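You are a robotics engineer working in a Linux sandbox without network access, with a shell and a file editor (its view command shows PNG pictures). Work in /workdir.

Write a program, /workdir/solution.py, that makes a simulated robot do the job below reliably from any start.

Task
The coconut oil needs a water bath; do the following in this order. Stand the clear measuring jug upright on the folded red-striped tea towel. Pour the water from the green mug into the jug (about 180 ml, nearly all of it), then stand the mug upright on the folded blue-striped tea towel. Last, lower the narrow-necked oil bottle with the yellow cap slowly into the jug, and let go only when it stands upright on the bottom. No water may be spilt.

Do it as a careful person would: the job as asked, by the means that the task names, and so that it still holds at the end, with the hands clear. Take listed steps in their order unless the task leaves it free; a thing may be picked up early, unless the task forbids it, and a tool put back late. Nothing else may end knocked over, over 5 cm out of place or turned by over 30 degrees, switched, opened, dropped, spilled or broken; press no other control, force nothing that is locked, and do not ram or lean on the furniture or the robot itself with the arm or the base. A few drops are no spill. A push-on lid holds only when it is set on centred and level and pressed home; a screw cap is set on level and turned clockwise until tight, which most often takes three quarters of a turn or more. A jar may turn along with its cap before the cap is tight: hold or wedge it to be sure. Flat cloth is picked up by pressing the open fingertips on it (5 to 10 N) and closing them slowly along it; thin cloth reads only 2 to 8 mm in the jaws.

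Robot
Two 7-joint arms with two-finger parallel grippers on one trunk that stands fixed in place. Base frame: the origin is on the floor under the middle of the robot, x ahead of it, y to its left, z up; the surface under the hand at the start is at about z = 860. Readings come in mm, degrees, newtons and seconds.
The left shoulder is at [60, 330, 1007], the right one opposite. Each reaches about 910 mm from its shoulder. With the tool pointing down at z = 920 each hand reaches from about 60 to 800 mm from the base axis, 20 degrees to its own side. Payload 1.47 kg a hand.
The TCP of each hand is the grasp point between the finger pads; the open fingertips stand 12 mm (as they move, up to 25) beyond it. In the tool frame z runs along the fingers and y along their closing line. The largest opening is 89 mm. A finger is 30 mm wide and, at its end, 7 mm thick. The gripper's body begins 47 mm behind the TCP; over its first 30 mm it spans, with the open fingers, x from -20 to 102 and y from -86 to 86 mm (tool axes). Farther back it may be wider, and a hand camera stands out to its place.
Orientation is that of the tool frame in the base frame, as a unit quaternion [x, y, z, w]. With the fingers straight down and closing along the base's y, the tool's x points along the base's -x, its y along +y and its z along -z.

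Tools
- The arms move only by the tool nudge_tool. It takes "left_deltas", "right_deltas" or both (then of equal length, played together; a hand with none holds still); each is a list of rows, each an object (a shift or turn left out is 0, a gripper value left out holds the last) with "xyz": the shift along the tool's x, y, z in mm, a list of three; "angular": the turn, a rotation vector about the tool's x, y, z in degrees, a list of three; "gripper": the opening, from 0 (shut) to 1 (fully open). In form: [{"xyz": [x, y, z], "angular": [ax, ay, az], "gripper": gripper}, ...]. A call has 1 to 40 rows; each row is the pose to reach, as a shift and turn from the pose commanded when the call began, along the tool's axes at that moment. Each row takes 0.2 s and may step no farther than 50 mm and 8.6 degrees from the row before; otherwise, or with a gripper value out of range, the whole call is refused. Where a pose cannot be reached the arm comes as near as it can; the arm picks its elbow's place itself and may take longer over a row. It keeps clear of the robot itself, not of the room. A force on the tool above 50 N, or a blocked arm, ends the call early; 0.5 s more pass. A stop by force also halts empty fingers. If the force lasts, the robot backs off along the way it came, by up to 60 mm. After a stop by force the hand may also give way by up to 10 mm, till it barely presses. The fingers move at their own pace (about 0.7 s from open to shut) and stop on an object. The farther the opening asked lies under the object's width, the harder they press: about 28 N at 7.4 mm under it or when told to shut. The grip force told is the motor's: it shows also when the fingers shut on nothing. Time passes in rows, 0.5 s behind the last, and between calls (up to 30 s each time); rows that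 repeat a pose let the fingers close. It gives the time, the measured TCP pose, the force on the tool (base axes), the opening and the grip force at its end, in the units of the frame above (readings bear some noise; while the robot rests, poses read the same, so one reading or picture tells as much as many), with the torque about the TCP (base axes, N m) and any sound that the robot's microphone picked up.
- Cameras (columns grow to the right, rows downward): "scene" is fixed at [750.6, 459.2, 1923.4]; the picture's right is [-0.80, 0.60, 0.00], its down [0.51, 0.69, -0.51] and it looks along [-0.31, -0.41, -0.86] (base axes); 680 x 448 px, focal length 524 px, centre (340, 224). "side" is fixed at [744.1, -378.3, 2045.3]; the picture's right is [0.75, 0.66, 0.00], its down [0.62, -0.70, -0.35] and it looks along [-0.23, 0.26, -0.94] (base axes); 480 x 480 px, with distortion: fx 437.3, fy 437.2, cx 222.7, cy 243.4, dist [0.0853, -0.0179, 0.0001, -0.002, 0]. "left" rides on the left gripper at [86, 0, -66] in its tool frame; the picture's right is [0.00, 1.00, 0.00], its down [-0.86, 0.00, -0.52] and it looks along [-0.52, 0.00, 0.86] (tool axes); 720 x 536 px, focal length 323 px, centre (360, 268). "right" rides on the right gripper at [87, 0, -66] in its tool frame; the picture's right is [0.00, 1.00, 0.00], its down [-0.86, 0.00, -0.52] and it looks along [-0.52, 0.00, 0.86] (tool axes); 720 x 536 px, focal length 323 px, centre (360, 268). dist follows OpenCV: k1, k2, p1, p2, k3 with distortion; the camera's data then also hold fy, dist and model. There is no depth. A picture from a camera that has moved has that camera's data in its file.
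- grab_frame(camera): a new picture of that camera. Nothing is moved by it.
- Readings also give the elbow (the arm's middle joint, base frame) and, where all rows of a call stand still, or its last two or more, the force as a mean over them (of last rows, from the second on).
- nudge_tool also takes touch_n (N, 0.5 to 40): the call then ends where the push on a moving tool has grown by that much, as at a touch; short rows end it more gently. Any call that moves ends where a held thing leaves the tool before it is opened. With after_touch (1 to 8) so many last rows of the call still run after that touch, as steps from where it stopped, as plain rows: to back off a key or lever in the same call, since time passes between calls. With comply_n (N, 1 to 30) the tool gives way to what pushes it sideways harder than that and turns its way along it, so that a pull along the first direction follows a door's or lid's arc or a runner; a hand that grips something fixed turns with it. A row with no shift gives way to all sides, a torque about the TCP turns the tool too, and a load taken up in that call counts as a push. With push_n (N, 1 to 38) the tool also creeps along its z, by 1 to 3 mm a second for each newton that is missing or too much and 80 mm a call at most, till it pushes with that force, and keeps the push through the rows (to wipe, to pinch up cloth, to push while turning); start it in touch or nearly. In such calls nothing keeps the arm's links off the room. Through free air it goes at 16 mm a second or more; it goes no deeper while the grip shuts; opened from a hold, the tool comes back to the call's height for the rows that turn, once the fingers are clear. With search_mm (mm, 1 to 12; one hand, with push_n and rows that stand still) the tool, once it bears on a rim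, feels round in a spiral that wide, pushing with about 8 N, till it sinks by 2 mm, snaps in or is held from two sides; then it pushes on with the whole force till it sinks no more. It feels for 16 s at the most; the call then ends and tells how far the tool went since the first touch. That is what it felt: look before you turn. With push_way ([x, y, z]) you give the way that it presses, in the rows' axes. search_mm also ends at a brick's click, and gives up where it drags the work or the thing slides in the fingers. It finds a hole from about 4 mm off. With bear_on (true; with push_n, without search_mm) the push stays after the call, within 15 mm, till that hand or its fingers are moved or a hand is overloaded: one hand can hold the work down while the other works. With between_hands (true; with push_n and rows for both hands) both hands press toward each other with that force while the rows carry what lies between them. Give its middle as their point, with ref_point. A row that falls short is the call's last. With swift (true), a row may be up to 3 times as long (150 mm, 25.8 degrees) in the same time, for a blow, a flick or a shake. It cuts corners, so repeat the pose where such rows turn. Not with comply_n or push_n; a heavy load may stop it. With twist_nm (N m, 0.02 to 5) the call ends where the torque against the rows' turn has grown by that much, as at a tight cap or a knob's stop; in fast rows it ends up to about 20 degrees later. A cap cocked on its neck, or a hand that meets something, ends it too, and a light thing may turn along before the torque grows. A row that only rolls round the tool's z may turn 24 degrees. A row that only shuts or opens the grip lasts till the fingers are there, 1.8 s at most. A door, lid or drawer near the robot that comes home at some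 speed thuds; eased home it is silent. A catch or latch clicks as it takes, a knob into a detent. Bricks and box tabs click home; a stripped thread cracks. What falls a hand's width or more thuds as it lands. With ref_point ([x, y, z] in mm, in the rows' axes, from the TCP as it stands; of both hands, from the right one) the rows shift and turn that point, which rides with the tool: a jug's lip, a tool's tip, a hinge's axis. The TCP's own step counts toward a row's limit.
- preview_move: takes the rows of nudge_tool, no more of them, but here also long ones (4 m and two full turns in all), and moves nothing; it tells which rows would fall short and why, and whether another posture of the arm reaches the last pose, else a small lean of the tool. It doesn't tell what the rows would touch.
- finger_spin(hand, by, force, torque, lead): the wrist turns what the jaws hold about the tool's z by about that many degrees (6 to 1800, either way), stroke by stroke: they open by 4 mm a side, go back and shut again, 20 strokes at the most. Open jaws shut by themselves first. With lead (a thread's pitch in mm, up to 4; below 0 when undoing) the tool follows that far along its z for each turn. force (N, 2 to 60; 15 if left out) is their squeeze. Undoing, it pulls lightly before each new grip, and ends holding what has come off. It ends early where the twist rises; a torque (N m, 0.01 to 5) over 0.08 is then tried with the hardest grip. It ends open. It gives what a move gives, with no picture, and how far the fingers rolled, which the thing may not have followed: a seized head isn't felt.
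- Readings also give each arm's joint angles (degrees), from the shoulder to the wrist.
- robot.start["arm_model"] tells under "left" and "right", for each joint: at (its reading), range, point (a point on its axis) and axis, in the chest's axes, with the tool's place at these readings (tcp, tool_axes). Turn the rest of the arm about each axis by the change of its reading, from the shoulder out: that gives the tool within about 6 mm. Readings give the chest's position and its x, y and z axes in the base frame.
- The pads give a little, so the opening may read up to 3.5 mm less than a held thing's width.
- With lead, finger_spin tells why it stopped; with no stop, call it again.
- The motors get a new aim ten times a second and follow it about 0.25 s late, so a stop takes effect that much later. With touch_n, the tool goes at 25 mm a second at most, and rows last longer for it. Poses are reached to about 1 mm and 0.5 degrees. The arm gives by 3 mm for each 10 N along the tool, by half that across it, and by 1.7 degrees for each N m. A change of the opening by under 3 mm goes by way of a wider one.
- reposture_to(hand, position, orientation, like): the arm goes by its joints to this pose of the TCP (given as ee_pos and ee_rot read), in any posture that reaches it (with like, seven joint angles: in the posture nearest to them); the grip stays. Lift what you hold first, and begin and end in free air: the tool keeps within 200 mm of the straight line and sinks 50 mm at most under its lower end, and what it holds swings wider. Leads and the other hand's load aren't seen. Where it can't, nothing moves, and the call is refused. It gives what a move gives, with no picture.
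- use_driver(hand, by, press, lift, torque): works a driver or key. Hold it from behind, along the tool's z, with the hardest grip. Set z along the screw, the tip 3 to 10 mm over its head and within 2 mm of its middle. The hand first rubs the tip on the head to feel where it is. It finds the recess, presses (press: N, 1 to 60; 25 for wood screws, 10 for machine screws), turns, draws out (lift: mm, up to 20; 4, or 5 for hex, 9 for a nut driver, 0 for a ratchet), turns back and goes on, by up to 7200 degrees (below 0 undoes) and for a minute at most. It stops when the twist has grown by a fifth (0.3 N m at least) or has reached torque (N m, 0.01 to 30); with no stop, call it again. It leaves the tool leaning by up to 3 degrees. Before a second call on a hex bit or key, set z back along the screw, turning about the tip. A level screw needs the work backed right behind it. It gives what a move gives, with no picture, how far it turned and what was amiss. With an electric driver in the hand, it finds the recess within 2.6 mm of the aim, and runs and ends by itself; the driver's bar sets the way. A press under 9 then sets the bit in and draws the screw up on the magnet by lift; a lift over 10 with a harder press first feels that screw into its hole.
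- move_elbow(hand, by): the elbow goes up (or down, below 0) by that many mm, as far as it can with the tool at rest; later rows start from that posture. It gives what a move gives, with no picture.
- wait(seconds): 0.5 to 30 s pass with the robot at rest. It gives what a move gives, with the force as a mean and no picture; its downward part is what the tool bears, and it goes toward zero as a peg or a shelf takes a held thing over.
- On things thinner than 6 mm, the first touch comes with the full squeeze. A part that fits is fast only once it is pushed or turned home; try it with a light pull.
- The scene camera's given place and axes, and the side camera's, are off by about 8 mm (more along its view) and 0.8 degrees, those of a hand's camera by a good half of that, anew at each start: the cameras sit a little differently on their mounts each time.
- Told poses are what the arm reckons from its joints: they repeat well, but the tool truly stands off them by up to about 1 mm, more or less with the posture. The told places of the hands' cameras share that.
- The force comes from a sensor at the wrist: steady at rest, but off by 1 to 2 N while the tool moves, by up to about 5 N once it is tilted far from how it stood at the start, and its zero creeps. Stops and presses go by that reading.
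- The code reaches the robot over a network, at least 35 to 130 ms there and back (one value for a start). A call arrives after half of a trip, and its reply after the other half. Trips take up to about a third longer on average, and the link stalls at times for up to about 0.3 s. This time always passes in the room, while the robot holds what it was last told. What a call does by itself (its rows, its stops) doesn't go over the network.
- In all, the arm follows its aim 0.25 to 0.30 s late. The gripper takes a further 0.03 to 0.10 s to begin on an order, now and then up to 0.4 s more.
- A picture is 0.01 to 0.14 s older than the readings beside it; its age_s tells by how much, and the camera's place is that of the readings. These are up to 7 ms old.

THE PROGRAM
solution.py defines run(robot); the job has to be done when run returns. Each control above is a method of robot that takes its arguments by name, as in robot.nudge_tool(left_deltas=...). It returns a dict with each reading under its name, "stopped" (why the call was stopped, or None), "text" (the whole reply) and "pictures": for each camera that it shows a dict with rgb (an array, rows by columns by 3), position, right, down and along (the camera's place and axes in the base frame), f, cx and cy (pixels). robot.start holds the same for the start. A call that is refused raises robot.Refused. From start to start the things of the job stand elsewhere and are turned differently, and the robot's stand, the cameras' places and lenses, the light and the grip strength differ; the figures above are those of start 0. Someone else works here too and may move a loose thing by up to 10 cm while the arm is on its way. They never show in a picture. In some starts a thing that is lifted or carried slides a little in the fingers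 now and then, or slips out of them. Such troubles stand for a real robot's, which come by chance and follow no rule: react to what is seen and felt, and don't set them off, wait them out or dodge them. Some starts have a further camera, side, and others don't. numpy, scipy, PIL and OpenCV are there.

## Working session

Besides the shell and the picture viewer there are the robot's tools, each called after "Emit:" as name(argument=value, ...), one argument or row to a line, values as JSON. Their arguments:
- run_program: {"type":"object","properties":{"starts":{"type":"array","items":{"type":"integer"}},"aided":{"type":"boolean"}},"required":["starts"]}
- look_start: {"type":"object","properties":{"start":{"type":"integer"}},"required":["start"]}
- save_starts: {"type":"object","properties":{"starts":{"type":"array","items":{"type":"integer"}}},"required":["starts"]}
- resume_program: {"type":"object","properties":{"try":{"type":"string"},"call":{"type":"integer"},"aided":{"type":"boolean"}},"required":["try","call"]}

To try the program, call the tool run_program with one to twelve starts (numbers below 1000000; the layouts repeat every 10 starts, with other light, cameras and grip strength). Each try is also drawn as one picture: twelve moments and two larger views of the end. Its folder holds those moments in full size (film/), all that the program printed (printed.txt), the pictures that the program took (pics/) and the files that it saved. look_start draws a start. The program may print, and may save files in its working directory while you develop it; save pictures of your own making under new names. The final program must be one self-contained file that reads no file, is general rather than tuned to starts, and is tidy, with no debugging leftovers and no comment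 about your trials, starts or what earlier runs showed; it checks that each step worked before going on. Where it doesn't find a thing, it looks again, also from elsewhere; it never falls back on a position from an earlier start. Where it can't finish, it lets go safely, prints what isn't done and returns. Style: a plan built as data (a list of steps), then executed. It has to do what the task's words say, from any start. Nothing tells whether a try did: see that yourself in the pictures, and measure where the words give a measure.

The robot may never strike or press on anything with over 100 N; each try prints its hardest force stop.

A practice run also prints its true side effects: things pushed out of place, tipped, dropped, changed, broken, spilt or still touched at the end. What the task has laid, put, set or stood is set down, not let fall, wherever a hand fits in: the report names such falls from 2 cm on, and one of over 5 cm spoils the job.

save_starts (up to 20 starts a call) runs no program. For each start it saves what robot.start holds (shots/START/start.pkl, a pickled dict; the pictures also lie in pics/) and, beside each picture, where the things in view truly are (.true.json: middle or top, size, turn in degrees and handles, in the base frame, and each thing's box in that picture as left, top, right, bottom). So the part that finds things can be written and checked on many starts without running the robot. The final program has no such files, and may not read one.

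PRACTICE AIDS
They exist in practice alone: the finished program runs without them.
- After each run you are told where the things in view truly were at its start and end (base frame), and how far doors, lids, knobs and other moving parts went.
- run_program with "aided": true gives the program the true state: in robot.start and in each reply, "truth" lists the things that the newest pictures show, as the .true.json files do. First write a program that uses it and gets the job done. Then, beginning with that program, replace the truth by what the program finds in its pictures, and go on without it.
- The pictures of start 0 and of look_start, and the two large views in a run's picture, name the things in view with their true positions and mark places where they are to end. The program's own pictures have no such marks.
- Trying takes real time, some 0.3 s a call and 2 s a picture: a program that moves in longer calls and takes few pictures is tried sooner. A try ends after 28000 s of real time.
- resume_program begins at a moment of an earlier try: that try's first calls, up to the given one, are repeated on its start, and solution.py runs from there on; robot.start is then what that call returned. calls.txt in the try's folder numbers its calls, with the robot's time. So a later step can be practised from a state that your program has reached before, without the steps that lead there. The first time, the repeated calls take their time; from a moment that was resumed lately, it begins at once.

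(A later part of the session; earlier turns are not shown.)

```bash
cd /workdir && cat parts/30_find.py
```

```text
# ---------------------------------------------------------------- finding things

def soft(contrast):
    return contrast / np.sqrt(1.0 + contrast ** 2)


def outline_match(view, shape, frames, probe):
    """Summed contrast across the shape's outline, probe mm to each side, and how much of it is in view."""
    (foot_radius, foot_z), (rim_radius, rim_z) = shape.foot, shape.rim
    eyes = np.einsum("nji,nj->ni", frames[:, :3, :3], view.origin - frames[:, :3, 3])
    flare = (rim_radius - foot_radius) / (rim_z - foot_z)
    half = np.arccos(np.clip((foot_radius + flare * (eyes[:, 2] - foot_z)) / np.hypot(*eyes[:, :2].T), 0, 1))[:, None]
    spread = np.concatenate([np.linspace(-0.8, 0.8, 6), np.repeat([-1.0, 1.0], 5), np.zeros(24)])
    around = np.concatenate([np.zeros(16), np.linspace(-np.pi, np.pi, 24, endpoint=False)])
    rise = np.concatenate([np.zeros(6), np.tile(np.linspace(0.15, 0.85, 5), 2), np.ones(24)])
    angle = np.arctan2(eyes[:, 1], eyes[:, 0])[:, None] + half * spread + around
    radial = np.stack([np.cos(angle), np.sin(angle), np.zeros_like(angle)], -1)
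    points = radial * (foot_radius + rise * (rim_radius - foot_radius))[:, None] \
        + UP * (foot_z + rise * (rim_z - foot_z))[:, None]
    near_rim = (rise == 1) & (np.abs(around) < half)
    far_rim = (rise == 1) & ~near_rim
    outward = probe * unit(radial + 0.6 * UP * (1.0 * far_rim - (near_rim | (rise == 0)))[..., None])
    inner, outer = (view.project(placed(frames, points + sign * outward)) for sign in (-1, 1))
    blur = 0.45 * probe * view.focal[0] / np.median(np.linalg.norm(eyes - UP * rim_z, axis=1))
    wall, top = (sample(ink, inner) - sample(ink, outer)
                 for ink in (view.ink(shape.wall_ink, blur), view.ink(shape.top_ink, blur)))
    contrast = np.where(far_rim, top, np.where(near_rim, np.abs(wall), wall))
    weight = sample(view.clear, inner) * sample(view.clear, outer) * np.where(rise == 1, 1.0, np.minimum(half, 1.0))
    weight = weight * ~(far_rim & (eyes[:, 2:] < rim_z))
    if shape.wall_ink == shape.top_ink:
        weight = weight * np.where(near_rim, 0.2, 1.0)
    return (np.maximum(soft(contrast), -0.2) * weight).mean(1), weight.mean(1)


def outline_score(views, shape, frames, probe):
    """Mean contrast across the outline, from about 0 to 1; near views count more."""
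    weights = np.array([1 / np.linalg.norm(view.origin - frames[:, :3, 3].mean(0)) for view in views])
    matches = [outline_match(view, shape, frames, probe) for view in views]
    contrast, seen = np.tensordot(weights / weights.max(), matches, 1)
    return contrast / (np.maximum(seen, 0.35) + 0.03 * len(views))


def refine(views, shape, frame, freedoms, probes=(5.0, 3.0, 2.0, 1.5)):
    """Moves the frame to the best match. freedoms are rows of a shift and a turn about the rim's middle."""
    moves = np.array(list(product((0, -1, 1), repeat=len(freedoms)))) @ np.array(freedoms, float)
    for probe in probes:
        for size in (0.5, 0.2):
            steps = pose(moves[:, :3] * probe * size, Rotation.from_rotvec(moves[:, 3:] * probe * size, True).as_matrix())
            steps = pose(UP * shape.height) @ steps @ pose(-UP * shape.height)
            for _ in range(8):
                scores = outline_score(views, shape, frame @ steps, probe)
                frame = frame @ steps[scores.argmax()]
                if scores.argmax() == 0:
                    break
    return frame, float(outline_score(views, shape, frame[None], 3.0)[0])


def handle_evidence(views, shape, frame):
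    """For each of the HEADINGS: how plainly a handle shows there, and how much of it would be in view."""
    line = placed(pose(frame[:3, 3], turn(UP, HEADINGS)), shape.handle_line)
    body = placed(frame, np.vstack([circle(*shape.foot, 24), circle(*shape.rim, 24)]))
    evidence = np.zeros((2, len(HEADINGS)))
    for view in views:
        flank = (shape.handle_width / 2 + 4) * unit(np.cross(np.gradient(line, axis=1), line - view.origin))
        ink = view.ink(shape.wall_ink, 2.5 * view.focal[0] / np.linalg.norm(view.origin - line[0, 0]))
        middle, left, right = (sample(ink, view.project(line + side * flank)) for side in (0, -1, 1))
        shown = sample(view.behind([body]).clear, view.project(line))
        evidence += (shown * np.maximum(soft(middle - np.maximum(left, right)), -0.1)).mean(1), shown.mean(1)
    return evidence


def handle_belief(frame, strength):
    """Evidence that stands for a handle at the frame's x."""
    return strength * np.array([0.6 * np.exp(-(wrapped(HEADINGS - bearing(frame[:3, 0])) / 15) ** 2), np.ones(len(HEADINGS))])


def handle_heading(evidence):
    scores = ndimage.uniform_filter1d(evidence[0] / (evidence[1] + 0.4), 5, mode="wrap")
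    log('scores', scores.max(), scores[np.abs(wrapped(HEADINGS - HEADINGS[scores.argmax()])) > 30].max())
    return HEADINGS[scores.argmax()]


def grid(area, step):
    return np.stack(np.meshgrid(*(np.arange(low, high, step) for low, high in area), indexing="ij"), -1)


def area_around(frame, reach):
    return tuple((middle - reach, middle + reach) for middle in frame[:2, 3])


def find_standing(views, shape, area, level):
    """The best match for the shape standing upright in the area at that level, and its score."""
    spots = grid(area, 6.0 if shape.rim[0] < 30 else 8.0).reshape(-1, 2)
    frames = pose(np.column_stack([spots, np.full(len(spots), level)]))
    scores, found = outline_score(views, shape, frames, 7.0), []
    for _ in range(4):
        best = scores.argmax()
        found.append(refine(views, shape, frames[best], SLIDING))
        scores[np.linalg.norm(spots - spots[best], axis=1) < 30] = -1
    return max(found, key=lambda each: each[1])


def find_slid(view, shape, frame):
    """The frame of a held shape that may have slid down, as seen from the side, and the score of that match."""
    slides = np.arange(-2.0, 46.0)
    frames = shifted(frame, -UP * slides[:, None])
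    scores = sum(outline_score([view], shape, frames, probe) for probe in (1.5, 3.0)) / 2
    best = (scores - 0.002 * np.abs(slides)).argmax()
    return frames[best], float(scores[best])


def silhouette(view, shape, frame):
    """Where the shape's own colour would show, at half the picture's size."""
    mask = np.zeros(view.size[::-1] // 2, np.uint8)
    eye = placed(np.linalg.inv(frame), view.origin[None])[0]
    parts = [(np.vstack([circle(*shape.foot, 24), circle(*shape.rim, 24)]), 1)]
    if eye[2] > shape.height and shape.top_ink != shape.wall_ink:
        parts.append((circle(*shape.rim, 24), 0))
    if eye[0] > shape.radius and shape.handle:
        parts.append(((shape.handle_line[:, None] + box((1, 2), (-6.5, 6.5), (-4, 4))).reshape(-1, 3), 1))
    for points, value in parts:
        corners = np.round(8 * view.project(placed(frame, points)) - 4).astype(np.int32)
        cv2.fillConvexPoly(mask, cv2.convexHull(corners), value, shift=4)
    return mask


def find_held(view, shape, frame, tool):
    """The frame of a shape that may have slid and swung between the pads, as the holding hand's camera sees it.

    Also gives how well its silhouette and its colour overlap, from 0 to 1.
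    """
    ink = cv2.resize(view.ink(shape.wall_ink, 1.0).clip(0, 1), tuple(view.size // 2), interpolation=cv2.INTER_AREA)
    ink *= cv2.dilate(silhouette(view, shape, frame), np.ones((61, 61), np.uint8))
    total, axis = ink.sum(), tool[:3, 1]
    swings = float(bool(shape.handle))

    def moved(slide, aside, swing):
        pivot = tool[:3, 3] - abs(slide) * frame[:3, 2] + aside * np.cross(axis, frame[:3, 2])
        return pose(pivot, turn(axis, swing * swings)) @ shifted(frame, -tool[:3, 3])

    def miss(motion):
        mask = silhouette(view, shape, moved(*motion))
        shared = ink[mask > 0].sum()
        return np.abs(motion) @ (0.0004, 0.001, 0.0003) - shared / (total + mask.sum() - shared)

    starts = sorted(box(np.arange(0, 31, 5), [0], np.arange(-25, 26, 5)), key=miss)[:3]
    best = min((minimize(miss, start, method="Nelder-Mead", tol=0.1,
                         options={"initial_simplex": start + 4 * np.eye(4, 3)}) for start in starts),
               key=lambda fit: fit.fun)
    return moved(*best.x), -best.fun


def find_towel(views, colour, area):
    """The middle of the striped square, and its score."""
    cell = 3.0
    spots = grid([(low - 110, high + 110) for low, high in area], cell)
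    points = np.dstack([spots, np.full(spots.shape[:2], COUNTER + TOWEL_THICKNESS - 3)])
    evidence, seen = np.zeros((2, *spots.shape[:2]), np.float32)
    for view in views:
        pixels = view.project(points)
        shown = sample(view.clear, pixels)
        cloth = cv2.morphologyEx(sample(view.ink(colour, 0.7), pixels) * shown, cv2.MORPH_CLOSE, np.ones((9, 9)))
        evidence += (2 * cloth - 1) * shown
        seen += shown
    evidence /= seen + 0.1
    offsets = grid([(-129.0, 130.0)] * 2, cell)
    best = -np.inf, None
    for yaw in range(0, 90, 6):
        edge = np.abs(offsets @ turn(UP, yaw)[:2, :2]).max(-1) - TOWEL_SIDE / 2
        kernel = (edge < 0) - 1.0 * ((edge >= 0) & (edge < 15))
        match = cv2.filter2D(evidence, -1, kernel / np.abs(kernel).sum(), borderType=cv2.BORDER_CONSTANT)
        if match.max() > best[0]:
            best = float(match.max()), pose(points.reshape(-1, 3)[match.argmax()], turn(UP, yaw))
    return at_height(best[1], COUNTER + TOWEL_THICKNESS), best[0]
```

```bash
cd /workdir && cat parts/40_hand.py parts/50_plan.py
```

```text
# ---------------------------------------------------------------- moving a hand

class Hand:
    """One arm with its gripper and camera. Both hands share the newest readings."""

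    def __init__(self, robot, side, readings):
        self.robot, self.side, self.readings = robot, side, readings
        self.chain = Chain(robot.start, side)
        self.outward = np.sign(self.chain.shoulder[1])
        self.mount = np.zeros(6)

    def read(self, name):
        return np.array(self.readings[f"{self.side}_{name}"], float)

    @property
    def pose(self):
        return pose(self.read("ee_pos"), Rotation.from_quat(self.read("ee_rot")).as_matrix())

    @property
    def joints(self):
        return np.radians(self.read("joint angles"))

    @property
    def width(self):
        return float(self.read("width"))

    def send(self, control, **arguments):
        """Calls a control of the robot and tells why it stopped early, if it did."""
        reply = control(**arguments)
        self.readings.update(reply)
        return reply["stopped"]

    def play(self, poses, **options):
        back = np.linalg.inv(self.pose)
        rows = [{"xyz": (back @ each)[:3, 3].tolist(),
                 "angular": Rotation.from_matrix((back @ each)[:3, :3]).as_rotvec(degrees=True).tolist()}
                for each in poses]
        return self.send(self.robot.nudge_tool, **{f"{self.side}_deltas": rows}, **options)

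    def move(self, *waypoints, pace=FREE, **options):
        """Goes through the poses, starting and ending gently; pace is in mm and degrees a second."""
        path = [self.pose, *waypoints]
        lengths = [max(np.divide(gap(a, b), pace)) + 1e-6 for a, b in zip(path, path[1:])]
        marks = np.concatenate([[0.0], np.cumsum(lengths)])
        calls = int(np.ceil(marks[-1] / (32 * ROW_TIME)))
        rows = int(np.ceil(marks[-1] / calls / ROW_TIME))
        speeds = np.concatenate([[0.33, 0.67], np.ones(max(rows - 2, 0)), [0.67, 0.33, 0.0]])
        for call in range(calls):
            times = marks[-1] * (call + np.cumsum(speeds) / speeds.sum()) / calls
            legs = np.clip(np.searchsorted(marks, times) - 1, 0, len(lengths) - 1)
            stopped = self.play([between(path[i], path[i + 1], (t - marks[i]) / lengths[i])
                                 for i, t in zip(legs, times)], **options)
            if stopped:
                return stopped
        return None

    def open_to(self, width):
        return self.send(self.robot.nudge_tool, **{f"{self.side}_deltas": [{"gripper": min(width / FULL_WIDTH, 1.0)}]})

    def force(self, seconds=0.6):
        self.send(self.robot.wait, seconds=seconds)
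        return self.read("mean force")

    def go(self, *waypoints, pace=FREE):
        """A move through free air, which has to arrive."""
        if max(gap(self.pose, waypoints[-1])) > 1.0 or len(waypoints) > 1:
            stopped = self.move(*waypoints, pace=pace)
            if stopped or max(gap(self.pose, waypoints[-1])) > 10.0:
                raise Mishap(f"the {self.side} hand did not arrive: {stopped or 'out of reach'}")

    def travel(self, goal, joints):
        """Goes to the pose by the straight way through the joints' space, and ends in that posture."""
        self.go(*self.chain.forward(np.array(self.chain.swing(self.joints, joints)))[0][:-1], goal)
        if np.degrees(np.abs(self.joints - joints).max()) > 8.0:
            self.send(self.robot.reposture_to, hand=self.side, position=goal[:3, 3].tolist(),
                      orientation=Rotation.from_matrix(goal[:3, :3]).as_quat().tolist(),
                      like=np.degrees(joints).tolist())
            self.force()


# ---------------------------------------------------------------- planning

class Clutter:
    """Whatever else stands on the counter, as the distance to it from any point."""
    CELL = 10.0
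    CORNER = np.array([100.0, -1000.0, COUNTER])
    CELLS = (100, 200, 75)

    def __init__(self, points):
        self.points = points
        cells = np.round((points - self.CORNER) / self.CELL).astype(int)
        cells = cells[((cells >= (0, 0, 4)) & (cells < self.CELLS)).all(1)]
        hits = np.zeros(self.CELLS, int)
        np.add.at(hits, tuple(cells.T), 1)
        solid = np.flip(np.logical_or.accumulate(np.flip(hits >= 4, 2), 2), 2)
        patches, _ = ndimage.label(solid[..., 0], np.ones((3, 3)))
        solid &= (np.bincount(patches.ravel())[patches] >= 15)[..., None]
        self.field = self.CELL * ndimage.distance_transform_edt(~solid)

    def without(self, things):
        return Clutter(self.points[post_distance(self.points, sum(map(posts_of, things), [])) > 18])

    def distance(self, points):
        cells = np.moveaxis((points - self.CORNER) / self.CELL, -1, 0)
        return ndimage.map_coordinates(self.field, cells, order=1, mode="nearest")


def posts_of(thing):
    """Upright cylinders (x, y, radius, bottom, top) round a thing and its handle."""
    shape, frame = thing.shape, thing.now
    posts = [(*frame[:2, 3], shape.radius, frame[2, 3], frame[2, 3] + shape.height)]
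    if shape.handle:
        line = placed(frame, shape.handle_line)
        posts.append((*line[:, :2].mean(0), 22.0, frame[2, 3], line[:, 2].max() + 6))
    return posts


def post_distance(points, posts):
    x, y, radius, bottom, top = np.array(posts).T
    beside = np.hypot(points[..., :1] - x, points[..., 1:2] - y) - radius
    beyond = np.maximum(bottom - points[..., 2:], points[..., 2:] - top)
    return (np.hypot(beside.clip(0), beyond.clip(0)) + np.maximum(beside, beyond).clip(None, 0)).min(-1)


class Rehearsal:
    """Plays an arm's moves in thought, many at once, and prices them; what cannot be done costs infinity."""

    def __init__(self, chain, width, clutter, posts):
        self.chain, self.hand, self.clutter, self.posts = chain, hand_balls(width), clutter, posts

    def room(self, balls):
        points = balls[..., :3]
        return np.minimum(self.clutter.distance(points), post_distance(points, self.posts)) - balls[..., 3]

    def price(self, q, load=None):
        """Prices of the joints' stops and of the room left round the links, the hand and the load."""
        tool, points, _ = self.chain.forward(q)
        parts = [(self.chain.margin(q), 6.0, 35.0)]
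        for balls, least, ample in ((link_balls(points), 15.0, 90.0), (moved_balls(tool, self.hand), 4.0, 45.0)):
            over_counter = np.where(balls[..., 0] > 200, balls[..., 2] - balls[..., 3] - COUNTER, np.inf)
            parts.append((np.minimum(self.room(balls), over_counter).min(1), least, ample))
        parts.append((self.room(moved_balls(tool, load)).min(1) if load is not None else np.full(len(q), np.inf),
                      -8.0, 45.0))
        return np.column_stack([np.where(left < least, np.inf, 6 * ((ample - left).clip(0) / (ample - least)) ** 2)
                                for left, least, ample in parts])

    def swing(self, q, goals):
        """The price of going from one posture to each of the goals by the joints."""
        return np.max([self.price(each) for each in self.chain.swing(q, goals)], axis=0).sum(1)

    def follow(self, q, cost, stops, loads=None):
        """Follows the stops (routes by stops of tool poses); gives the last postures and the grown costs."""
        q, cost, worst = q.copy(), cost.copy(), np.zeros((len(q), 4))
        start = self.chain.forward(q)[0]
        for end in np.swapaxes(stops, 0, 1):
            live = np.isfinite(cost + worst.sum(1))
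            if not live.any():
                break
            distance, angle = gap(start[live], end[live])
            steps = int(np.ceil(max(distance.max() / 40, angle.max() / 12, 1e-3)))
            for share in np.linspace(0.0, 1.0, steps + 1)[1:]:
                after, miss = self.chain.solve(q[live], between(start[live], end[live], share), 3)
                swung = np.degrees(np.abs(after - q[live]).max(1))
                strain = swung / np.maximum(distance / 4 + angle, 10.0) * steps
                price = self.price(after, None if loads is None else loads[live])
                price[:, 0] += np.where((miss > 1.0) | (strain > 4.0), np.inf, (strain - 1.8).clip(0) ** 2)
                cost[live] += 0.004 * swung + 0.03 * price.sum(1)
                q[live], worst[live] = after, np.maximum(worst[live], price)
            start = end
        return q, cost + worst.sum(1)


def grasps_for(shape):
    """Tool poses in the thing's own frame, and how much less each is liked than the best."""
    if shape is JUG:
        # A pinch along the flared wall, away from the handle and the spout.
        flare = np.degrees(np.arctan((shape.rim[0] - shape.foot[0]) / shape.height))
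        return [(pose(56.0 * heading(at) + 122.0 * UP,
                      turn(heading(at + 90.0), flare) @ pointing(at + way, pitch, True)), (90.0 - pitch) / 10)
                for at, way, pitch in product((-135, -112, -90, -67, -45, 45, 67, 90, 112, 135), (-90, 90), (90, 70))]
    if shape is MUG:
        # As deep as the gripper's body lets the rim come, and with the handle clear of both fingers.
        depth = {pitch: min((41 - shape.radius * np.cos(np.radians(pitch))) / np.sin(np.radians(pitch)), 36.0)
                 for pitch in (55.0, 65.0, 75.0, 90.0)}
        return [(pose(UP * (shape.height - depth[pitch]), pointing(azimuth, pitch)), abs(np.sin(np.radians(azimuth))))
                for azimuth, pitch in product((-45, -30, 0, 30, 45, 150, 165, 180, 195, 210), depth)]
    # The fingertips end at the cap's lower edge, above the bottle's shoulder.
    lowest = {pitch: fingertip(shape.jaws) * np.sin(np.radians(pitch)) + 15 * np.cos(np.radians(pitch))
              for pitch in (35.0, 50.0, 65.0, 90.0)}
    return [(pose(UP * (shape.foot[1] - 5 + lowest[pitch]), pointing(azimuth, pitch, True)), (90.0 - pitch) / 60)
            for azimuth, pitch in product(range(0, 360, 15), lowest)]


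@dataclass
class Routes:
    """Ways to carry a thing: its frames on the way and at the end, each routes by stops."""
    way: np.ndarray
    ending: np.ndarray
    cost: np.ndarray
    choice: list


def routes_to(start, endings, costs, choices, rise):
    """Low routes from the start to above the first frame of each ending, coming in rise mm over that."""
    parts = []
    for lift, detour in ((30.0, 0.0), (30.0, -110.0), (30.0, 110.0), (60.0, 0.0), (170.0, 0.0)):
        goals = endings[:, 0]
        low = max(start[2, 3], COUNTER + TOWEL_THICKNESS + lift)
        over = at_height(goals, np.maximum(goals[:, 2, 3] + rise, low))
        span = (start[:3, 3] - goals[:, :3, 3]) * (1, 1, 0)
        beside = shifted(over, unit(span) * np.minimum(np.linalg.norm(span, axis=1, keepdims=True), 160.0))
        first = np.broadcast_to(upright(at_height(start, low)), goals.shape)
        last = at_height(beside, low)
        middle = shifted(between(first, last, 0.5), detour * np.cross(UP, unit(span)))
        parts.append((np.stack([first, middle, last, beside, over], 1), costs + lift / 25 + abs(detour) / 100))
    ways, prices = zip(*parts)
    return Routes(np.concatenate(ways), np.concatenate([endings] * len(parts)), np.concatenate(prices),
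                  choices * len(parts))


def standing_routes(start, spots, costs, rise, turns=range(-135, 181, 45)):
    """Routes that end with the thing upright on one of the spots, turned any way."""
    choices = list(product(range(len(spots)), turns))
    endings = np.array([[pose(spots[spot], turn(UP, bearing(start[:3, 0]) + by))] for spot, by in choices])
    return routes_to(start, endings, np.array([costs[spot] + abs(by) / 180 for spot, by in choices]), choices, rise)


def pouring_frames(jug, lip, way, clearance, tilts):
    """Frames of the mug as it tips over its lip (a direction in its own frame) into the jug, toward way."""
    edge = pose(-MUG.rim[0] * heading(lip) - UP * MUG.height)
    frames = []
    for tilt in tilts:
        slope = np.radians(np.clip(tilt, 1e-3, 90.0))
        above = np.interp(tilt, (70, 105), (POUR_CLEARANCE, clearance)) \
            + min(MUG.height * np.cos(slope), POUR_INSIDE / np.tan(slope))
        place = jug[:3, 3] + UP * (JUG.height + above) - heading(way) * (JUG.rim[0] - POUR_INSIDE)
        frames.append(pose(place, turn(heading(way + 90.0), tilt) @ turn(UP, way - lip)) @ edge)
    return np.array(frames)


def pouring_routes(start, in_hand, jug):
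    """Routes that end by tipping the mug away from the hand, over a lip clear of its handle and the fingers."""
    away = bearing(np.cross(in_hand[1, :3], UP))
    lips = sorted((side for side in (0.0, -20.0, 20.0, -40.0, 40.0) if abs(wrapped(away + side)) > 64), key=abs)[:1]
    choices = [(away + side, way, clearance) for side, way, clearance in product(lips, range(0, 360, 20), (26.0, 40.0))]
    if not choices:
        return None
    endings = np.array([pouring_frames(jug, *choice, DRY_TILTS + WET_TILTS) for choice in choices])
    costs = np.array([abs(lip - away) / 30 + clearance / 10 for lip, _, clearance in choices])
    return routes_to(start, endings, costs, choices, 4.0)


def price_routes(rehearsal, shape, options):
    """Prices each (posture, cost so far, in_hand, routes); gives the best price, option and route."""
    index = [(number, route) for number, option in enumerate(options) for route in range(len(option[3].cost))]
    q, cost, in_hand = (np.array([options[number][part] for number, _ in index]) for part in range(3))
    way, ending, extra = (np.concatenate([getattr(option[3], part) for option in options])
                          for part in ("way", "ending", "cost"))
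    to_tool = np.linalg.inv(in_hand)[:, None]
    q, cost = rehearsal.follow(q, cost + extra, way @ to_tool, moved_balls(in_hand, shape.balls))
    _, cost = rehearsal.follow(q, cost, ending @ to_tool)
    return cost.min(), *index[cost.argmin()]
```

```bash
cd /workdir && cat parts/60_job.py
```

```text
# ---------------------------------------------------------------- the robot at the counter

class Job:
    """What the robot knows of the counter, and the skills that the steps are made of."""

    def __init__(self, robot):
        self.robot = robot
        readings = dict(robot.start)
        self.hands = [Hand(robot, side, readings) for side in ("left", "right")]
        self.things, self.towels, self.clutter = {}, {}, None
        self.nearest = None   # the least x at which something was seen lying on the counter
        self.taken = []       # places where something else was in the way of a thing being put aside
        self.pours, self.surveys, self.searches, self.looked_over = [], 0, 0, False

    def other(self, hand):
        return self.hands[self.hands[0] is hand]

    def held(self):
        return [thing for thing in self.things.values() if thing.holder]

    def free_hands(self):
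        return [hand for hand in self.hands if all(thing.holder is not hand for thing in self.held())]

    # ------------------------------------------------------------ seeing

    def view(self, hand):
        picture = self.robot.grab_frame(camera=hand.side)["pictures"][hand.side]
        other = self.other(hand)
        balls = np.vstack([link_balls(other.chain.forward(other.joints[None])[1])[0] * (1, 1, 1, 0.85),
                           moved_balls(other.pose, hand_balls(other.width))])
        return View(picture, hand.mount, [placed(hand.pose, part) for part in finger_boxes(hand.width)], balls)

    def views(self):
        return [self.view(hand) for hand in self.hands]

    def masked(self, views, sought=None):
        """The views, less what other things hide of the sought one, or of the counter."""
        def hides(thing, view):
            if sought is None or thing is sought:
                return sought is None
            ranges = [np.linalg.norm((each.now[:3, 3] - view.origin)[:2]) for each in (thing, sought)]
            return bool(thing.holder) or ranges[0] < ranges[1] - 50

        return [view.behind([placed(thing.now, thing.shape.hull) for thing in self.things.values()
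                             if hides(thing, view)]) for view in views]

    def level_at(self, frame):
        on_towel = any(np.abs(placed(np.linalg.inv(towel), frame[None, :3, 3])[0, :2]).max() < TOWEL_SIDE / 2
                       for towel in self.towels.values())
        return COUNTER + TOWEL_THICKNESS * on_towel

    def spot(self, shape, views, area, level):
        """The best match for the shape standing in the area, on a towel or not, and its score."""
        frame, score = find_standing(views, shape, area, level)
        if abs(self.level_at(frame) - level) > 10:
            frame, score = find_standing(views, shape, area_around(frame, 40), self.level_at(frame))
        log('spot', shape.name, frame, score)
        return frame, score

    def update(self, thing, frame, views):
        """Takes the thing's new place, and tells how far that is from where it was."""
        before = thing.frame
        thing.seen_at(frame, views)
        distance, angle = gap(before, thing.frame)
        if distance > 20:
            self.clutter = self.clutter.without([thing])
        return distance + angle / 2

    def locate(self, thing, views, reach=135.0):
        """Finds the thing anew near its place, and tells how far it has moved."""
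        views = self.masked(views, thing)
        frame, score = self.spot(thing.shape, views, area_around(thing.frame, reach), thing.frame[2, 3])
        if score < (0.3 if gap(frame, thing.frame)[0] < 15 else 0.47):
            thing.seen = False
            raise Mishap(f"the {thing.shape.name} is not seen standing")
        return self.update(thing, frame, views)

    def glance(self, views):
        """Notes whatever the views plainly show at a new place."""
        for thing in self.things.values():
            if not thing.holder:
                seen = self.masked(views, thing)
                frame, score = self.spot(thing.shape, seen, area_around(thing.frame, 135), thing.frame[2, 3])
                if score > 0.55 and gap(frame, thing.frame)[0] > 15:
                    self.update(thing, frame, seen)
        for colour, before in self.towels.items():
            frame, score = find_towel(self.masked(views), colour, area_around(before, 120))
            log('towel', colour, frame, score)
            if score > 0.62 and gap(before, frame)[0] > 20:
                self.towels[colour] = frame

    def locate_towel(self, colour, views):
        """Tells whether the towel has been moved; if it seems so, it is measured anew from several places."""
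        before = self.towels[colour]
        frame, score = find_towel(self.masked(views), colour, area_around(before, 120))
        log('towel', colour, frame, score)
        if score > 0.2 and gap(before, frame)[0] < (16 if score > 0.5 else 24):
            return False
        for thing in self.held():
            self.carry(thing, at_height(thing.now, COUNTER + 170))
        views = self.look_round(before) + [self.view(thing.holder) for thing in self.held()]
        frame, score = find_towel(self.masked(views), colour, area_around(before, 200))
        log('towel', colour, frame, score)
        if score < 0.25:
            raise Mishap(f"the {colour} towel is not seen")
        self.towels[colour] = frame
        return gap(before, frame)[0] > 12

    def look_round(self, target):
        """Views of the target by each hand that is free, from other places each time."""
        views = []
        self.searches += 1
        for hand in self.free_hands():
            for ahead in (440.0, 300.0):
                self.watch(hand, target, *(thing.now for thing in self.held()), ahead=ahead + 30 * (self.searches % 3 - 1))
                views.append(self.view(hand))
        return views

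    def check_grip(self, thing):
        """Measures how the thing sits in the fingers, and tells whether it has slid too far since they shut."""
        hand, shape = thing.holder, thing.shape
        if shape is JUG:   # its holder's camera looks along its wall, and would not show a slide
            frame, score = find_slid(self.view(self.other(hand)), shape, hand.pose @ thing.gripped)
        else:
            frame, score = find_held(self.view(hand), shape, hand.pose @ thing.gripped, hand.pose)
        if score > (0.42 if shape is JUG else 0.6):
            thing.in_hand = np.linalg.inv(hand.pose) @ frame
        log('grip', thing, score, gap(np.linalg.inv(thing.gripped), np.linalg.inv(thing.in_hand)))
        return gap(np.linalg.inv(thing.gripped), np.linalg.inv(thing.in_hand))[0] > shape.play

    # ------------------------------------------------------------ moving

    def rehearsal(self, hand, width, *but):
        other = self.other(hand)
        balls = np.vstack([link_balls(other.chain.forward(other.joints[None])[1])[0, 3::2],
                           moved_balls(other.pose, np.array([(0, 0, -30, 75), (20, 0, -110, 85.0)]))])
        posts = [(x, y, radius, z - radius, z + radius) for x, y, z, radius in balls] + [STAND]
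        posts += [post for thing in self.things.values() if thing.shape not in but and thing.holder is not hand
                  for post in posts_of(thing)]
        return Rehearsal(hand.chain, width, self.clutter, posts)

    def watch(self, hand, target, *clear_of, ahead=340.0):
        """Takes the empty hand up, to its own side of the frames given, and turns its camera on the target."""
        least = np.clip(max([hand.outward * frame[1, 3] + 340 for frame in clear_of], default=0), 300, 560)
        goals = np.array([pose((ahead, hand.outward * side, 1280.0), pointing(azimuth, pitch, True)) for side, azimuth, pitch
                          in product(np.arange(least, 561, 130), range(-90, 91, 15), (10.0, 25.0, 40.0, 55.0, 70.0))])
        sight = unit(placed(np.linalg.inv(goals), target[None, :3, 3] + 70 * UP)[:, 0] - CAMERA_PLACE)
        slant = np.degrees(np.arccos(-(goals[:, 2, :3] * sight).sum(1)))
        q, miss = hand.chain.postures(goals)
        cost = (np.degrees(np.arccos(sight @ BEST_SIGHT)) + np.abs(slant - 35)) / 10 + 0.5 * np.abs(q[:, ::2]).sum(1) + miss
        likeliest = np.argsort(cost)[:80]
        goals, q, cost = goals[likeliest], q[likeliest], cost[likeliest]
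        if hand.pose[2, 3] < HOVER - 10:
            hand.go(at_height(hand.pose, HOVER))
        for lift in (0.0, 70.0, 70.0):
            hand.go(shifted(hand.pose, UP * lift))
            price = cost + self.rehearsal(hand, FULL_WIDTH).swing(hand.joints, q)
            if np.isfinite(price.min()):
                return hand.travel(goals[price.argmin()], q[price.argmin()])
        raise Mishap(f"the {hand.side} hand has no free way up")

    def plan_grasp(self, hand, thing, routes_for):
        """The grasp (in the thing's frame) and the posture over it from which the carry goes best."""
        grasps, cost = map(np.array, zip(*grasps_for(thing.shape)))
        tools = thing.frame @ grasps
        hovers = at_height(tools, np.maximum(tools[:, 2, 3] + 70, HOVER))
        high, miss = hand.chain.postures(hovers)
        cost = np.where(miss < 1.0, cost, np.inf) + self.rehearsal(hand, thing.shape.opening).swing(hand.joints, high)
        low, cost = self.rehearsal(hand, thing.shape.opening, thing.shape).follow(high, cost, tools[:, None])
        usable = [(number, routes_for(thing.frame, np.linalg.inv(grasps[number])))
                  for number in np.argsort(cost) if np.isfinite(cost[number])]
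        usable = [each for each in usable if each[1] is not None][:16]
        if not usable:
            return None
        options = [(low[number], cost[number], np.linalg.inv(grasps[number]), routes) for number, routes in usable]
        price, option, route = price_routes(self.rehearsal(hand, thing.shape.jaws, thing.shape), thing.shape, options)
        best = usable[option][0]
        log('grasp', hand.side, thing.shape.name, len(usable), price, tools[best], usable[option][1].choice[route])
        return (grasps[best], hovers[best], high[best]) if np.isfinite(price) else None

    def plan_carry(self, thing, routes_for):
        """The best route for the held thing as (way, ending, choice), or None."""
        hand, routes = thing.holder, routes_for(thing.now, thing.in_hand)
        if routes is None:
            return None
        price, _, best = price_routes(self.rehearsal(hand, hand.width), thing.shape,
                                      [(hand.joints, 0.0, thing.in_hand, routes)])
        log('carry', price, routes.choice[best], routes.way[best][0][2, 3])
        return (routes.way[best], routes.ending[best], routes.choice[best]) if np.isfinite(price) else None

    # ------------------------------------------------------------ handling

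    def pick(self, thing, target, routes_for):
        """Takes the thing in a grasp that suits the routes to the target, and lifts it a little."""
        for other in self.held():
            self.put_aside(other, other.holder)
        self.looked_over = False
        for hand in sorted(self.hands, key=lambda each: np.linalg.norm(each.chain.shoulder - thing.frame[:3, 3])):
            self.watch(self.other(hand), target, target, thing.frame)
            self.watch(hand, thing.frame)
            views = self.views()
            self.locate(thing, views)
            self.glance(views)
            plan = self.plan_grasp(hand, thing, routes_for)
            if plan:
                break
        else:
            raise Mishap(f"no hand has a way to carry the {thing.shape.name}")
        grasp, hover, posture = plan
        hand.open_to(thing.shape.opening)
        hand.travel(hover, posture)
        above = thing.shape.height - grasp[2, 3] + 40
        for height in [above] * int(hover[2, 3] - thing.frame[2, 3] - grasp[2, 3] > above + 20) + [0.0]:
            if self.locate(thing, [self.view(hand)]) > 20:
                raise Mishap(f"the {thing.shape.name} has been moved")
            hand.go(at_height(thing.frame @ grasp, hand.pose[2, 3]), pace=GENTLE)
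            if height:
                hand.go(shifted(thing.frame @ grasp, UP * height), pace=CARRY)
        if hand.move(thing.frame @ grasp, pace=GENTLE, touch_n=4.0):
            raise Mishap(f"the fingers met something on their way to the {thing.shape.name}")
        hand.open_to(0.0)
        log('closed', hand.width, hand.read('grip_force'), hand.read('wrist_force'), hand.read('ft_torque'))
        if abs(hand.width - thing.shape.jaws) > min(6.0, 0.6 * thing.shape.jaws):
            raise Mishap(f"the fingers did not shut on the {thing.shape.name}")
        thing.holder = hand
        thing.in_hand = thing.gripped = np.linalg.inv(grasp)
        self.carry(thing, shifted(thing.now, 25 * UP), pace=GENTLE)
        if self.check_grip(thing):
            self.set_down(thing, thing.frame)
            raise Mishap(f"the {thing.shape.name} slid in the fingers")

    def carry(self, thing, *frames, pace=CARRY, **options):
        """Moves the held thing through the frames; tells whether a touch ended the move."""
        hand = thing.holder
        stopped = hand.move(*(frame @ np.linalg.inv(thing.in_hand) for frame in frames), pace=pace, **options)
        if stopped:
            hand.force()
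        log('carried', bool(stopped), hand.width, thing)
        if hand.width < 0.45 * thing.shape.jaws:
            thing.left_at(self.level_at(thing.now))
            raise Mishap(f"the {thing.shape.name} slipped out of the fingers")
        if stopped and "touch_n" not in options:
            raise Mishap(f"a move with the {thing.shape.name} was stopped: {stopped}")
        return bool(stopped)

    def set_down(self, thing, goal, leeway=25.0):
        """Lowers the thing slowly till it stands at the goal, lets go and lifts the hand away."""
        hand, top = thing.holder, thing.now[2, 3]
        self.carry(thing, at_height(goal, top), pace=GENTLE, touch_n=8.0)
        hanging = hand.force()[2]
        if not self.carry(thing, at_height(goal, min(top, goal[2, 3] + 10)), pace=GENTLE, touch_n=4.0):
            hanging = hand.force()[2]
            self.carry(thing, shifted(goal, -10 * UP), pace=CREEP, touch_n=3.0)
        for _ in range(5):
            if borne := hand.force()[2] > hanging + 1.2:
                break
            self.carry(thing, shifted(thing.now, -1.2 * UP), pace=CREEP)
        self.check_grip(thing)
        log('down', thing.now[2, 3] - goal[2, 3], borne)
        if not borne or thing.now[2, 3] > goal[2, 3] + leeway:
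            self.taken.append(goal[:3, 3])
            self.carry(thing, at_height(thing.now, max(top, thing.now[2, 3] + 20)), pace=GENTLE)
            raise Mishap(f"the {thing.shape.name} did not touch down where it should")
        thing.left_at(goal[2, 3])
        hand.open_to(thing.shape.opening)
        hand.go(shifted(hand.pose, 65 * UP), pace=GENTLE)
        hand.go(at_height(hand.pose, max(hand.pose[2, 3], HOVER)))

    def put_aside(self, thing, *hands):
        """Stands the held thing on bare counter, where the hands reach it."""
        hand = thing.holder
        spots = grid(((self.nearest, 640.0), (-490.0, 491.0)), 35.0).reshape(-1, 2)
        spots = np.column_stack([spots, np.full(len(spots), COUNTER)])
        room = self.rehearsal(hand, hand.width).room(np.column_stack([spots + 30 * UP, np.zeros(len(spots))]))
        for towel in self.towels.values():
            room = np.minimum(room, np.abs(placed(np.linalg.inv(towel), spots)[:, :2]).max(1) - TOWEL_SIDE / 2 + 25)
        for place in self.taken:
            room = np.minimum(room, np.linalg.norm(spots - place, axis=1))
        reach = np.max([np.linalg.norm(spots - each.chain.shoulder, axis=1) for each in hands], axis=0)
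        cost = np.where(room > 85, reach / 100 - room.clip(0, 150) / 30, np.inf)
        best = np.argsort(cost)[:12]
        route = self.plan_carry(thing, lambda start, _: standing_routes(start, spots[best], cost[best], 30.0))
        if route is None:
            raise Mishap(f"there is no free place for the {thing.shape.name}")
        self.carry(thing, *route[0])
        self.check_grip(thing)
        self.set_down(thing, route[1][0])

    def recover(self):
        """After a mishap: empty hands open and go straight up."""
        for hand in self.free_hands():
            if hand.pose[2, 3] < HOVER + 30:
                hand.open_to(min(max(hand.width + 10, JUG.opening), FULL_WIDTH))
                hand.move(at_height(hand.pose, max(hand.pose[2, 3] + 60, HOVER)), pace=CARRY)

    def let_go(self):
        """Stands whatever is held on the counter, or else on what is below it, and lifts the hands."""
        for thing in self.held():
            with suppress(Mishap, self.robot.Refused):
                self.put_aside(thing, thing.holder)
        for thing in self.held():
            with suppress(Mishap, self.robot.Refused):
                self.set_down(thing, upright(at_height(thing.now, self.level_at(thing.now))), leeway=np.inf)
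        self.recover()
```

```bash
cd /workdir && cat parts/70_steps.py dev/hooks.py
```

```text
# ---------------------------------------------------------------- the steps

def survey(job):
    """Calibrates both hand cameras, finds the things and maps the clutter round them."""
    for hand in job.hands:
        goal = pose((400.0, hand.outward * 380, 1290.0), pointing(0.0, 60.0, True))
        hand.travel(goal, hand.chain.postures(goal[None])[0][0])
    overview, points, shift = [], [], SURVEY_SHIFTS[job.surveys % len(SURVEY_SHIFTS)]
    job.surveys += 1
    for hand in job.hands:
        rest, groups = hand.pose, []
        for group in SURVEY:
            groups.append([])
            for place, azimuth, pitch in group:
                hand.go(pose((place + shift) * (1, hand.outward, 1), pointing(hand.outward * azimuth, pitch, True)))
                groups[-1].append(job.view(hand))
        hand.go(rest)
        hand.mount, matches = calibrate(sum(groups, []))
        log('mount', hand.mount, matches)
        if matches < 150:
            raise Mishap(f"the {hand.side} camera could not be calibrated")
        overview += [group[0] for group in groups]
        points += [surface_points(*group) for group in groups if len(group) == 3]
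    for colour in ("red", "blue"):
        job.towels[colour], score = find_towel(overview, colour, WORK_AREA)
        log('towel', colour, job.towels[colour], score)
        if score < 0.4:
            raise Mishap(f"the {colour} towel was not found")
    for shape in (JUG, MUG, BOTTLE):
        frame, score = job.spot(shape, overview, WORK_AREA, COUNTER)
        if score < 0.47:
            raise Mishap(f"the {shape.name} was not found")
        job.things[shape] = Thing(shape, frame)
        job.things[shape].seen_at(frame, overview)
    job.nearest = min(frame[0, 3] for frame in [*job.towels.values(), *(thing.frame for thing in job.things.values())])
    job.clutter = Clutter(np.vstack(points)).without(job.things.values())
    log('points', job.clutter.points)


def has_surveyed(job):
    return job.clutter is not None


def search(job):
    """Looks from elsewhere for whatever has not been seen since it was let go or missed."""
    for thing in job.things.values():
        if not (thing.seen or thing.holder):
            try:
                job.locate(thing, job.look_round(thing.frame), reach=250.0)
            except Mishap:
                for held in job.held():
                    job.put_aside(held, held.holder)
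                raise


def knows_places(job):
    return all(thing.seen or thing.holder for thing in job.things.values())


def stand_on_towel(job, shape, colour):
    thing = job.things[shape]

    def routes_for(start, _):
        return standing_routes(start, [job.towels[colour][:3, 3]], [0.0], 30.0)

    if thing.holder and (job.check_grip(thing) or job.plan_carry(thing, routes_for) is None):
        job.put_aside(thing, *job.hands)
    if not thing.holder:
        job.pick(thing, job.towels[colour], routes_for)
    job.glance(job.views())
    route = job.plan_carry(thing, routes_for)
    if route is None:
        raise Mishap(f"there is no way to the {colour} towel")
    job.carry(thing, *route[0])
    job.check_grip(thing)
    if job.locate_towel(colour, job.views()):
        raise Mishap(f"the {colour} towel has been moved")
    job.set_down(thing, pose(job.towels[colour][:3, 3], route[1][0][:3, :3]))
    job.locate(thing, job.views())


def stands_on_towel(job, shape, colour):
    thing = job.things[shape]
    return not thing.holder and gap(thing.frame, job.towels[colour])[0] < 30


def bring_over(job, thing, vessel, routes_for):
    """Takes the thing to above the vessel, and gives the route that it came by."""
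    if not thing.holder:
        job.pick(thing, vessel.frame, routes_for)
    views = job.views()
    job.glance(views)
    if job.locate(vessel, views) < 20:
        route = job.plan_carry(thing, routes_for)
        if route is None:
            job.put_aside(thing, *job.hands)
            raise Mishap(f"there is no way for the {thing.shape.name} to the {vessel.shape.name}")
        job.carry(thing, *route[0][:-1])
        if job.check_grip(thing):
            job.put_aside(thing, thing.holder)
            raise Mishap(f"the {thing.shape.name} slid in the fingers")
        job.carry(thing, *route[0][-2:])
        if job.locate(vessel, job.views()) < 20:
            return route
    raise Mishap(f"the {vessel.shape.name} has been moved")


def pour(job, source, vessel):
    """Tips the mug about its lip, and weighs it before and after."""
    mug, jug = job.things[source], job.things[vessel]
    way, _, choice = bring_over(job, mug, jug, lambda start, in_hand: pouring_routes(start, in_hand, jug.frame))
    hand = mug.holder

    def tipped(*tilts, higher=0.0):
        return shifted(pouring_frames(jug.frame, *choice, tilts), UP * higher)

    if job.check_grip(mug):
        job.put_aside(mug, hand)
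        raise Mishap("the mug slid in the fingers")
    job.carry(mug, *tipped(0.0), pace=GENTLE)
    weighing, full = hand.pose, hand.force(2.0)
    job.carry(mug, *tipped(*DRY_TILTS))
    job.check_grip(mug)
    if job.locate(jug, [job.view(job.other(hand))]) > 20:
        raise Mishap("the jug has been moved")
    job.carry(mug, *tipped(DRY_TILTS[-1]), pace=GENTLE)
    job.carry(mug, *tipped(*WET_TILTS), pace=POURING, swift=True)
    hand.force(1.0)
    job.check_grip(mug)
    if lean(mug.now) < 100.0:
        job.carry(mug, *tipped(102.0, higher=8.0), pace=GENTLE)
    hand.force(2.0)
    job.carry(mug, *tipped(*(DRY_TILTS + WET_TILTS)[-2:0:-1], higher=15.0), shifted(weighing, 25 * UP) @ mug.in_hand)
    job.pours.append((hand.force(2.0) - full)[2] / 0.00981)
    log('poured', job.pours)
    job.check_grip(mug)
    job.carry(mug, *shifted(way[:2:-1], 10 * UP), way[2])


def has_poured(job, source, vessel):
    """Going by the mug's loss of weight, nearly all has left it, or tipping it once more brought nothing."""
    return sum(job.pours) > 0.8 * WATER_ML or (len(job.pours) > 1 and job.pours[-1] < 0.25 * WATER_ML)


def lower_into(job, shape, vessel):
    bottle, jug = job.things[shape], job.things[vessel]

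    def routes_for(start, _):
        return standing_routes(start, [jug.frame[:3, 3] + UP * JUG_FLOOR], [0.0], JUG.height + 30, range(-90, 91, 30))

    _, ending, _ = bring_over(job, bottle, jug, routes_for)
    job.check_grip(bottle)
    job.set_down(bottle, pose(jug.frame[:3, 3] + UP * JUG_FLOOR, ending[0][:3, :3]))
    job.locate(bottle, job.views())


def stands_in(job, shape, vessel):
    bottle, jug = job.things[shape], job.things[vessel]
    return not bottle.holder and gap(bottle.frame, jug.frame)[0] < 25


def look_over(job):
    """Takes the hands clear and looks whether everything still stands where it was put."""
    frames = sorted((thing.frame for thing in job.things.values()), key=lambda frame: -frame[1, 3])
    for hand, frame in zip(job.hands, (frames[0], frames[-1])):
        job.watch(hand, frame)
    views = job.views()
    for thing in job.things.values():
        job.locate(thing, views)
    job.looked_over = True


def has_looked_over(job):
    return job.looked_over


@dataclass(frozen=True)
class Step:
    words: str
    do: callable
    holds: callable
    on: tuple = ()


PLAN = [
    Step("find the things", survey, has_surveyed),
    Step("look for what is missing", search, knows_places),
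    Step("stand the jug on the red towel", stand_on_towel, stands_on_towel, (JUG, "red")),
    Step("pour the mug's water into the jug", pour, has_poured, (MUG, JUG)),
    Step("stand the mug on the blue towel", stand_on_towel, stands_on_towel, (MUG, "blue")),
    Step("lower the bottle into the jug", lower_into, stands_in, (BOTTLE, JUG)),
    Step("take the hands clear and look it all over", look_over, has_looked_over),
]


def run(robot):
    """Works on the first step of the plan that does not hold, until all of them do."""
    job, tries = Job(robot), Counter()
    while step := next((step for step in PLAN if not step.holds(job, *step.on)), None):
        tries[step] += 1
        if tries[step] > 8:
            job.let_go()
            print("Not done: " + "; ".join(left.words for left in PLAN[PLAN.index(step):]))
            return
        try:
            log('STEP', step.words)
            step.do(job, *step.on)
        except (Mishap, robot.Refused) as trouble:
            print(f"{step.words}: {trouble}")
            job.recover()
    print("All is done.")


# ---------------------------------------------------------------- DEV ONLY
import pickle as _pk, time as _time, traceback as _tb
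_print, _LOG = print, open('log.txt', 'w')
def _w(*a): _print(*a, file=_LOG, flush=True)
def print(*a): _print(*a); _w('>>>', *a)
np.set_printoptions(precision=1, suppress=True, linewidth=170)
_D = dict(views=[], truth={}, t=0.0, calls=0, job=None, t0=_time.time())
def _truth(T):
    o = {}
    for x in T or []:
        n = x['name']
        if n == 'folded tea towel': n = 'red' if x['centre'][1] < 150 else 'blue'
        n = {'measuring jug': 'jug', 'oil bottle': 'bottle', 'jug': None}.get(n, n)
        if n in ('jug', 'mug', 'bottle', 'red', 'blue'):
            off = {'jug': 15, 'mug': 19}.get(n, 0)
            o[n] = (np.r_[x['centre'][:2], x['foot_top_z'][0]] - off * heading(x['yaw']), x['yaw'], x['tilt'], np.array(x['centre']))
    return o
def _f(a):
    if isinstance(a, Thing):
        c = placed(a.now, np.array([[{'jug': 15, 'mug': 19}.get(a.shape.name, 0), 0, {'jug': 72.5, 'mug': 47.5, 'bottle': 100.5}[a.shape.name]]]))[0]
        t = _D['truth'].get(a.shape.name)
        tilt = np.degrees(np.arccos(np.clip(a.now[2, 2], -1, 1)))
        return f"{a.shape.name} foot {a.now[:3, 3].round()} tilt {tilt:.0f}" + (f" | true-est {t[3] - c} tilt {t[2]}" if t else '')
    if isinstance(a, np.ndarray) and a.shape == (4, 4):
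        if a[2, 2] > 0.99: return f"{a[:3, 3]} yaw {bearing(a[:3, 0]):.0f}"
        return f"{a[:3, 3]} az {bearing(np.cross(a[:3,1],UP)):.0f} pitch {np.degrees(np.arcsin(-a[2, 2])):.0f}"
    return f"{a:.2f}" if isinstance(a, float) else str(a)
def log(tag, *a):
    if tag == 'points': _D['points'] = a[0].astype('f4'); return
    if tag == 'snap':
        if _D['truth']: a[0].views()
        return
    extra = ''
    if tag in ('spot', 'handle', 'towel') and a[0] in _D['truth']:
        t = _D['truth'][a[0]]; extra = f"ERR {a[1][:3, 3] - t[0]}" + (f" yaw {wrapped(bearing(a[1][:3, 0]) - t[1]):.0f}" if tag == 'handle' else '') + (f" TILT {t[2]}" if t[2] else '')
    _w(f"[{_D['t']:.0f}s #{_D['calls']} v{len(_D['views'])}]", tag, *map(_f, a), extra)
class _Spy:
    def __init__(s, r): s.r = r; s.start = r.start; s.Refused = r.Refused
    def __getattr__(s, n):
        def f(**k):
            out = getattr(s.r, n)(**k); _D['calls'] += 1
            if out.get('truth'):
                new = _truth(out['truth'])
                for name, t in new.items():
                    old = _D['truth'].get(name); held = any(x.holder and x.shape.name == name for x in _D['job'].things.values())
                    if old is not None and not held and np.linalg.norm(old[0] - t[0]) > 4: _w(f"   TRUTH #{_D['calls']} {name} {old[0]} -> {t[0]} yaw {old[1]} -> {t[1]} tilt {t[2]}")
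                _D['truth'].update(new)
            _D['t'] = out.get('time_s', _D['t'])
            for key in out:
                if not key.startswith(('left_', 'right_', 'chest', 'time_s', 'text', 'stopped', 'pictures', 'truth', 'taken', 'left joints', 'right joints')): _w(f"   NOTE #{_D['calls']}", key, out[key])
            if out['stopped']: _w(f"   STOP #{_D['calls']}", out['stopped'].replace("the force on the tool changed by as much as was asked; the commanded pose now lies on the row's line, as far along as the tool got", 'touch'))
            return out
        return f
_view, _init, _run = Job.view, Job.__init__, run
def _v(job, hand):
    v = _view(job, hand)
    _D['views'].append(dict(picture={**v.picture, 'rgb': None}, call=_D['calls'], side=hand.side, boxes=list(v.boxes), balls=v.balls, T=hand.pose, width=hand.width, truth=dict(_D['truth']), t=_D['t'],
        things={s.name: (x.now, x.holder.side if x.holder else None) for s, x in job.things.items()}, towels=dict(job.towels), gripped={s.name: x.gripped for s, x in job.things.items()}))
    return v
def _i(job, robot): _init(job, robot); _D['job'] = job
Job.view, Job.__init__ = _v, _i
def run(robot):
    _D["truth"].update(_truth(robot.start.get("truth")))
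    try: _run(_Spy(robot))
    except Exception: print(_tb.format_exc())
    _pk.dump(dict(views=_D['views'], points=_D.get('points'), mount={h.side: h.mount for h in _D['job'].hands}, start={k: v for k, v in robot.start.items() if k != 'pictures'}), open('dev.pkl', 'wb'))
    print('real', round(_time.time() - _D['t0']), 'cpu', round(_time.process_time()))
```

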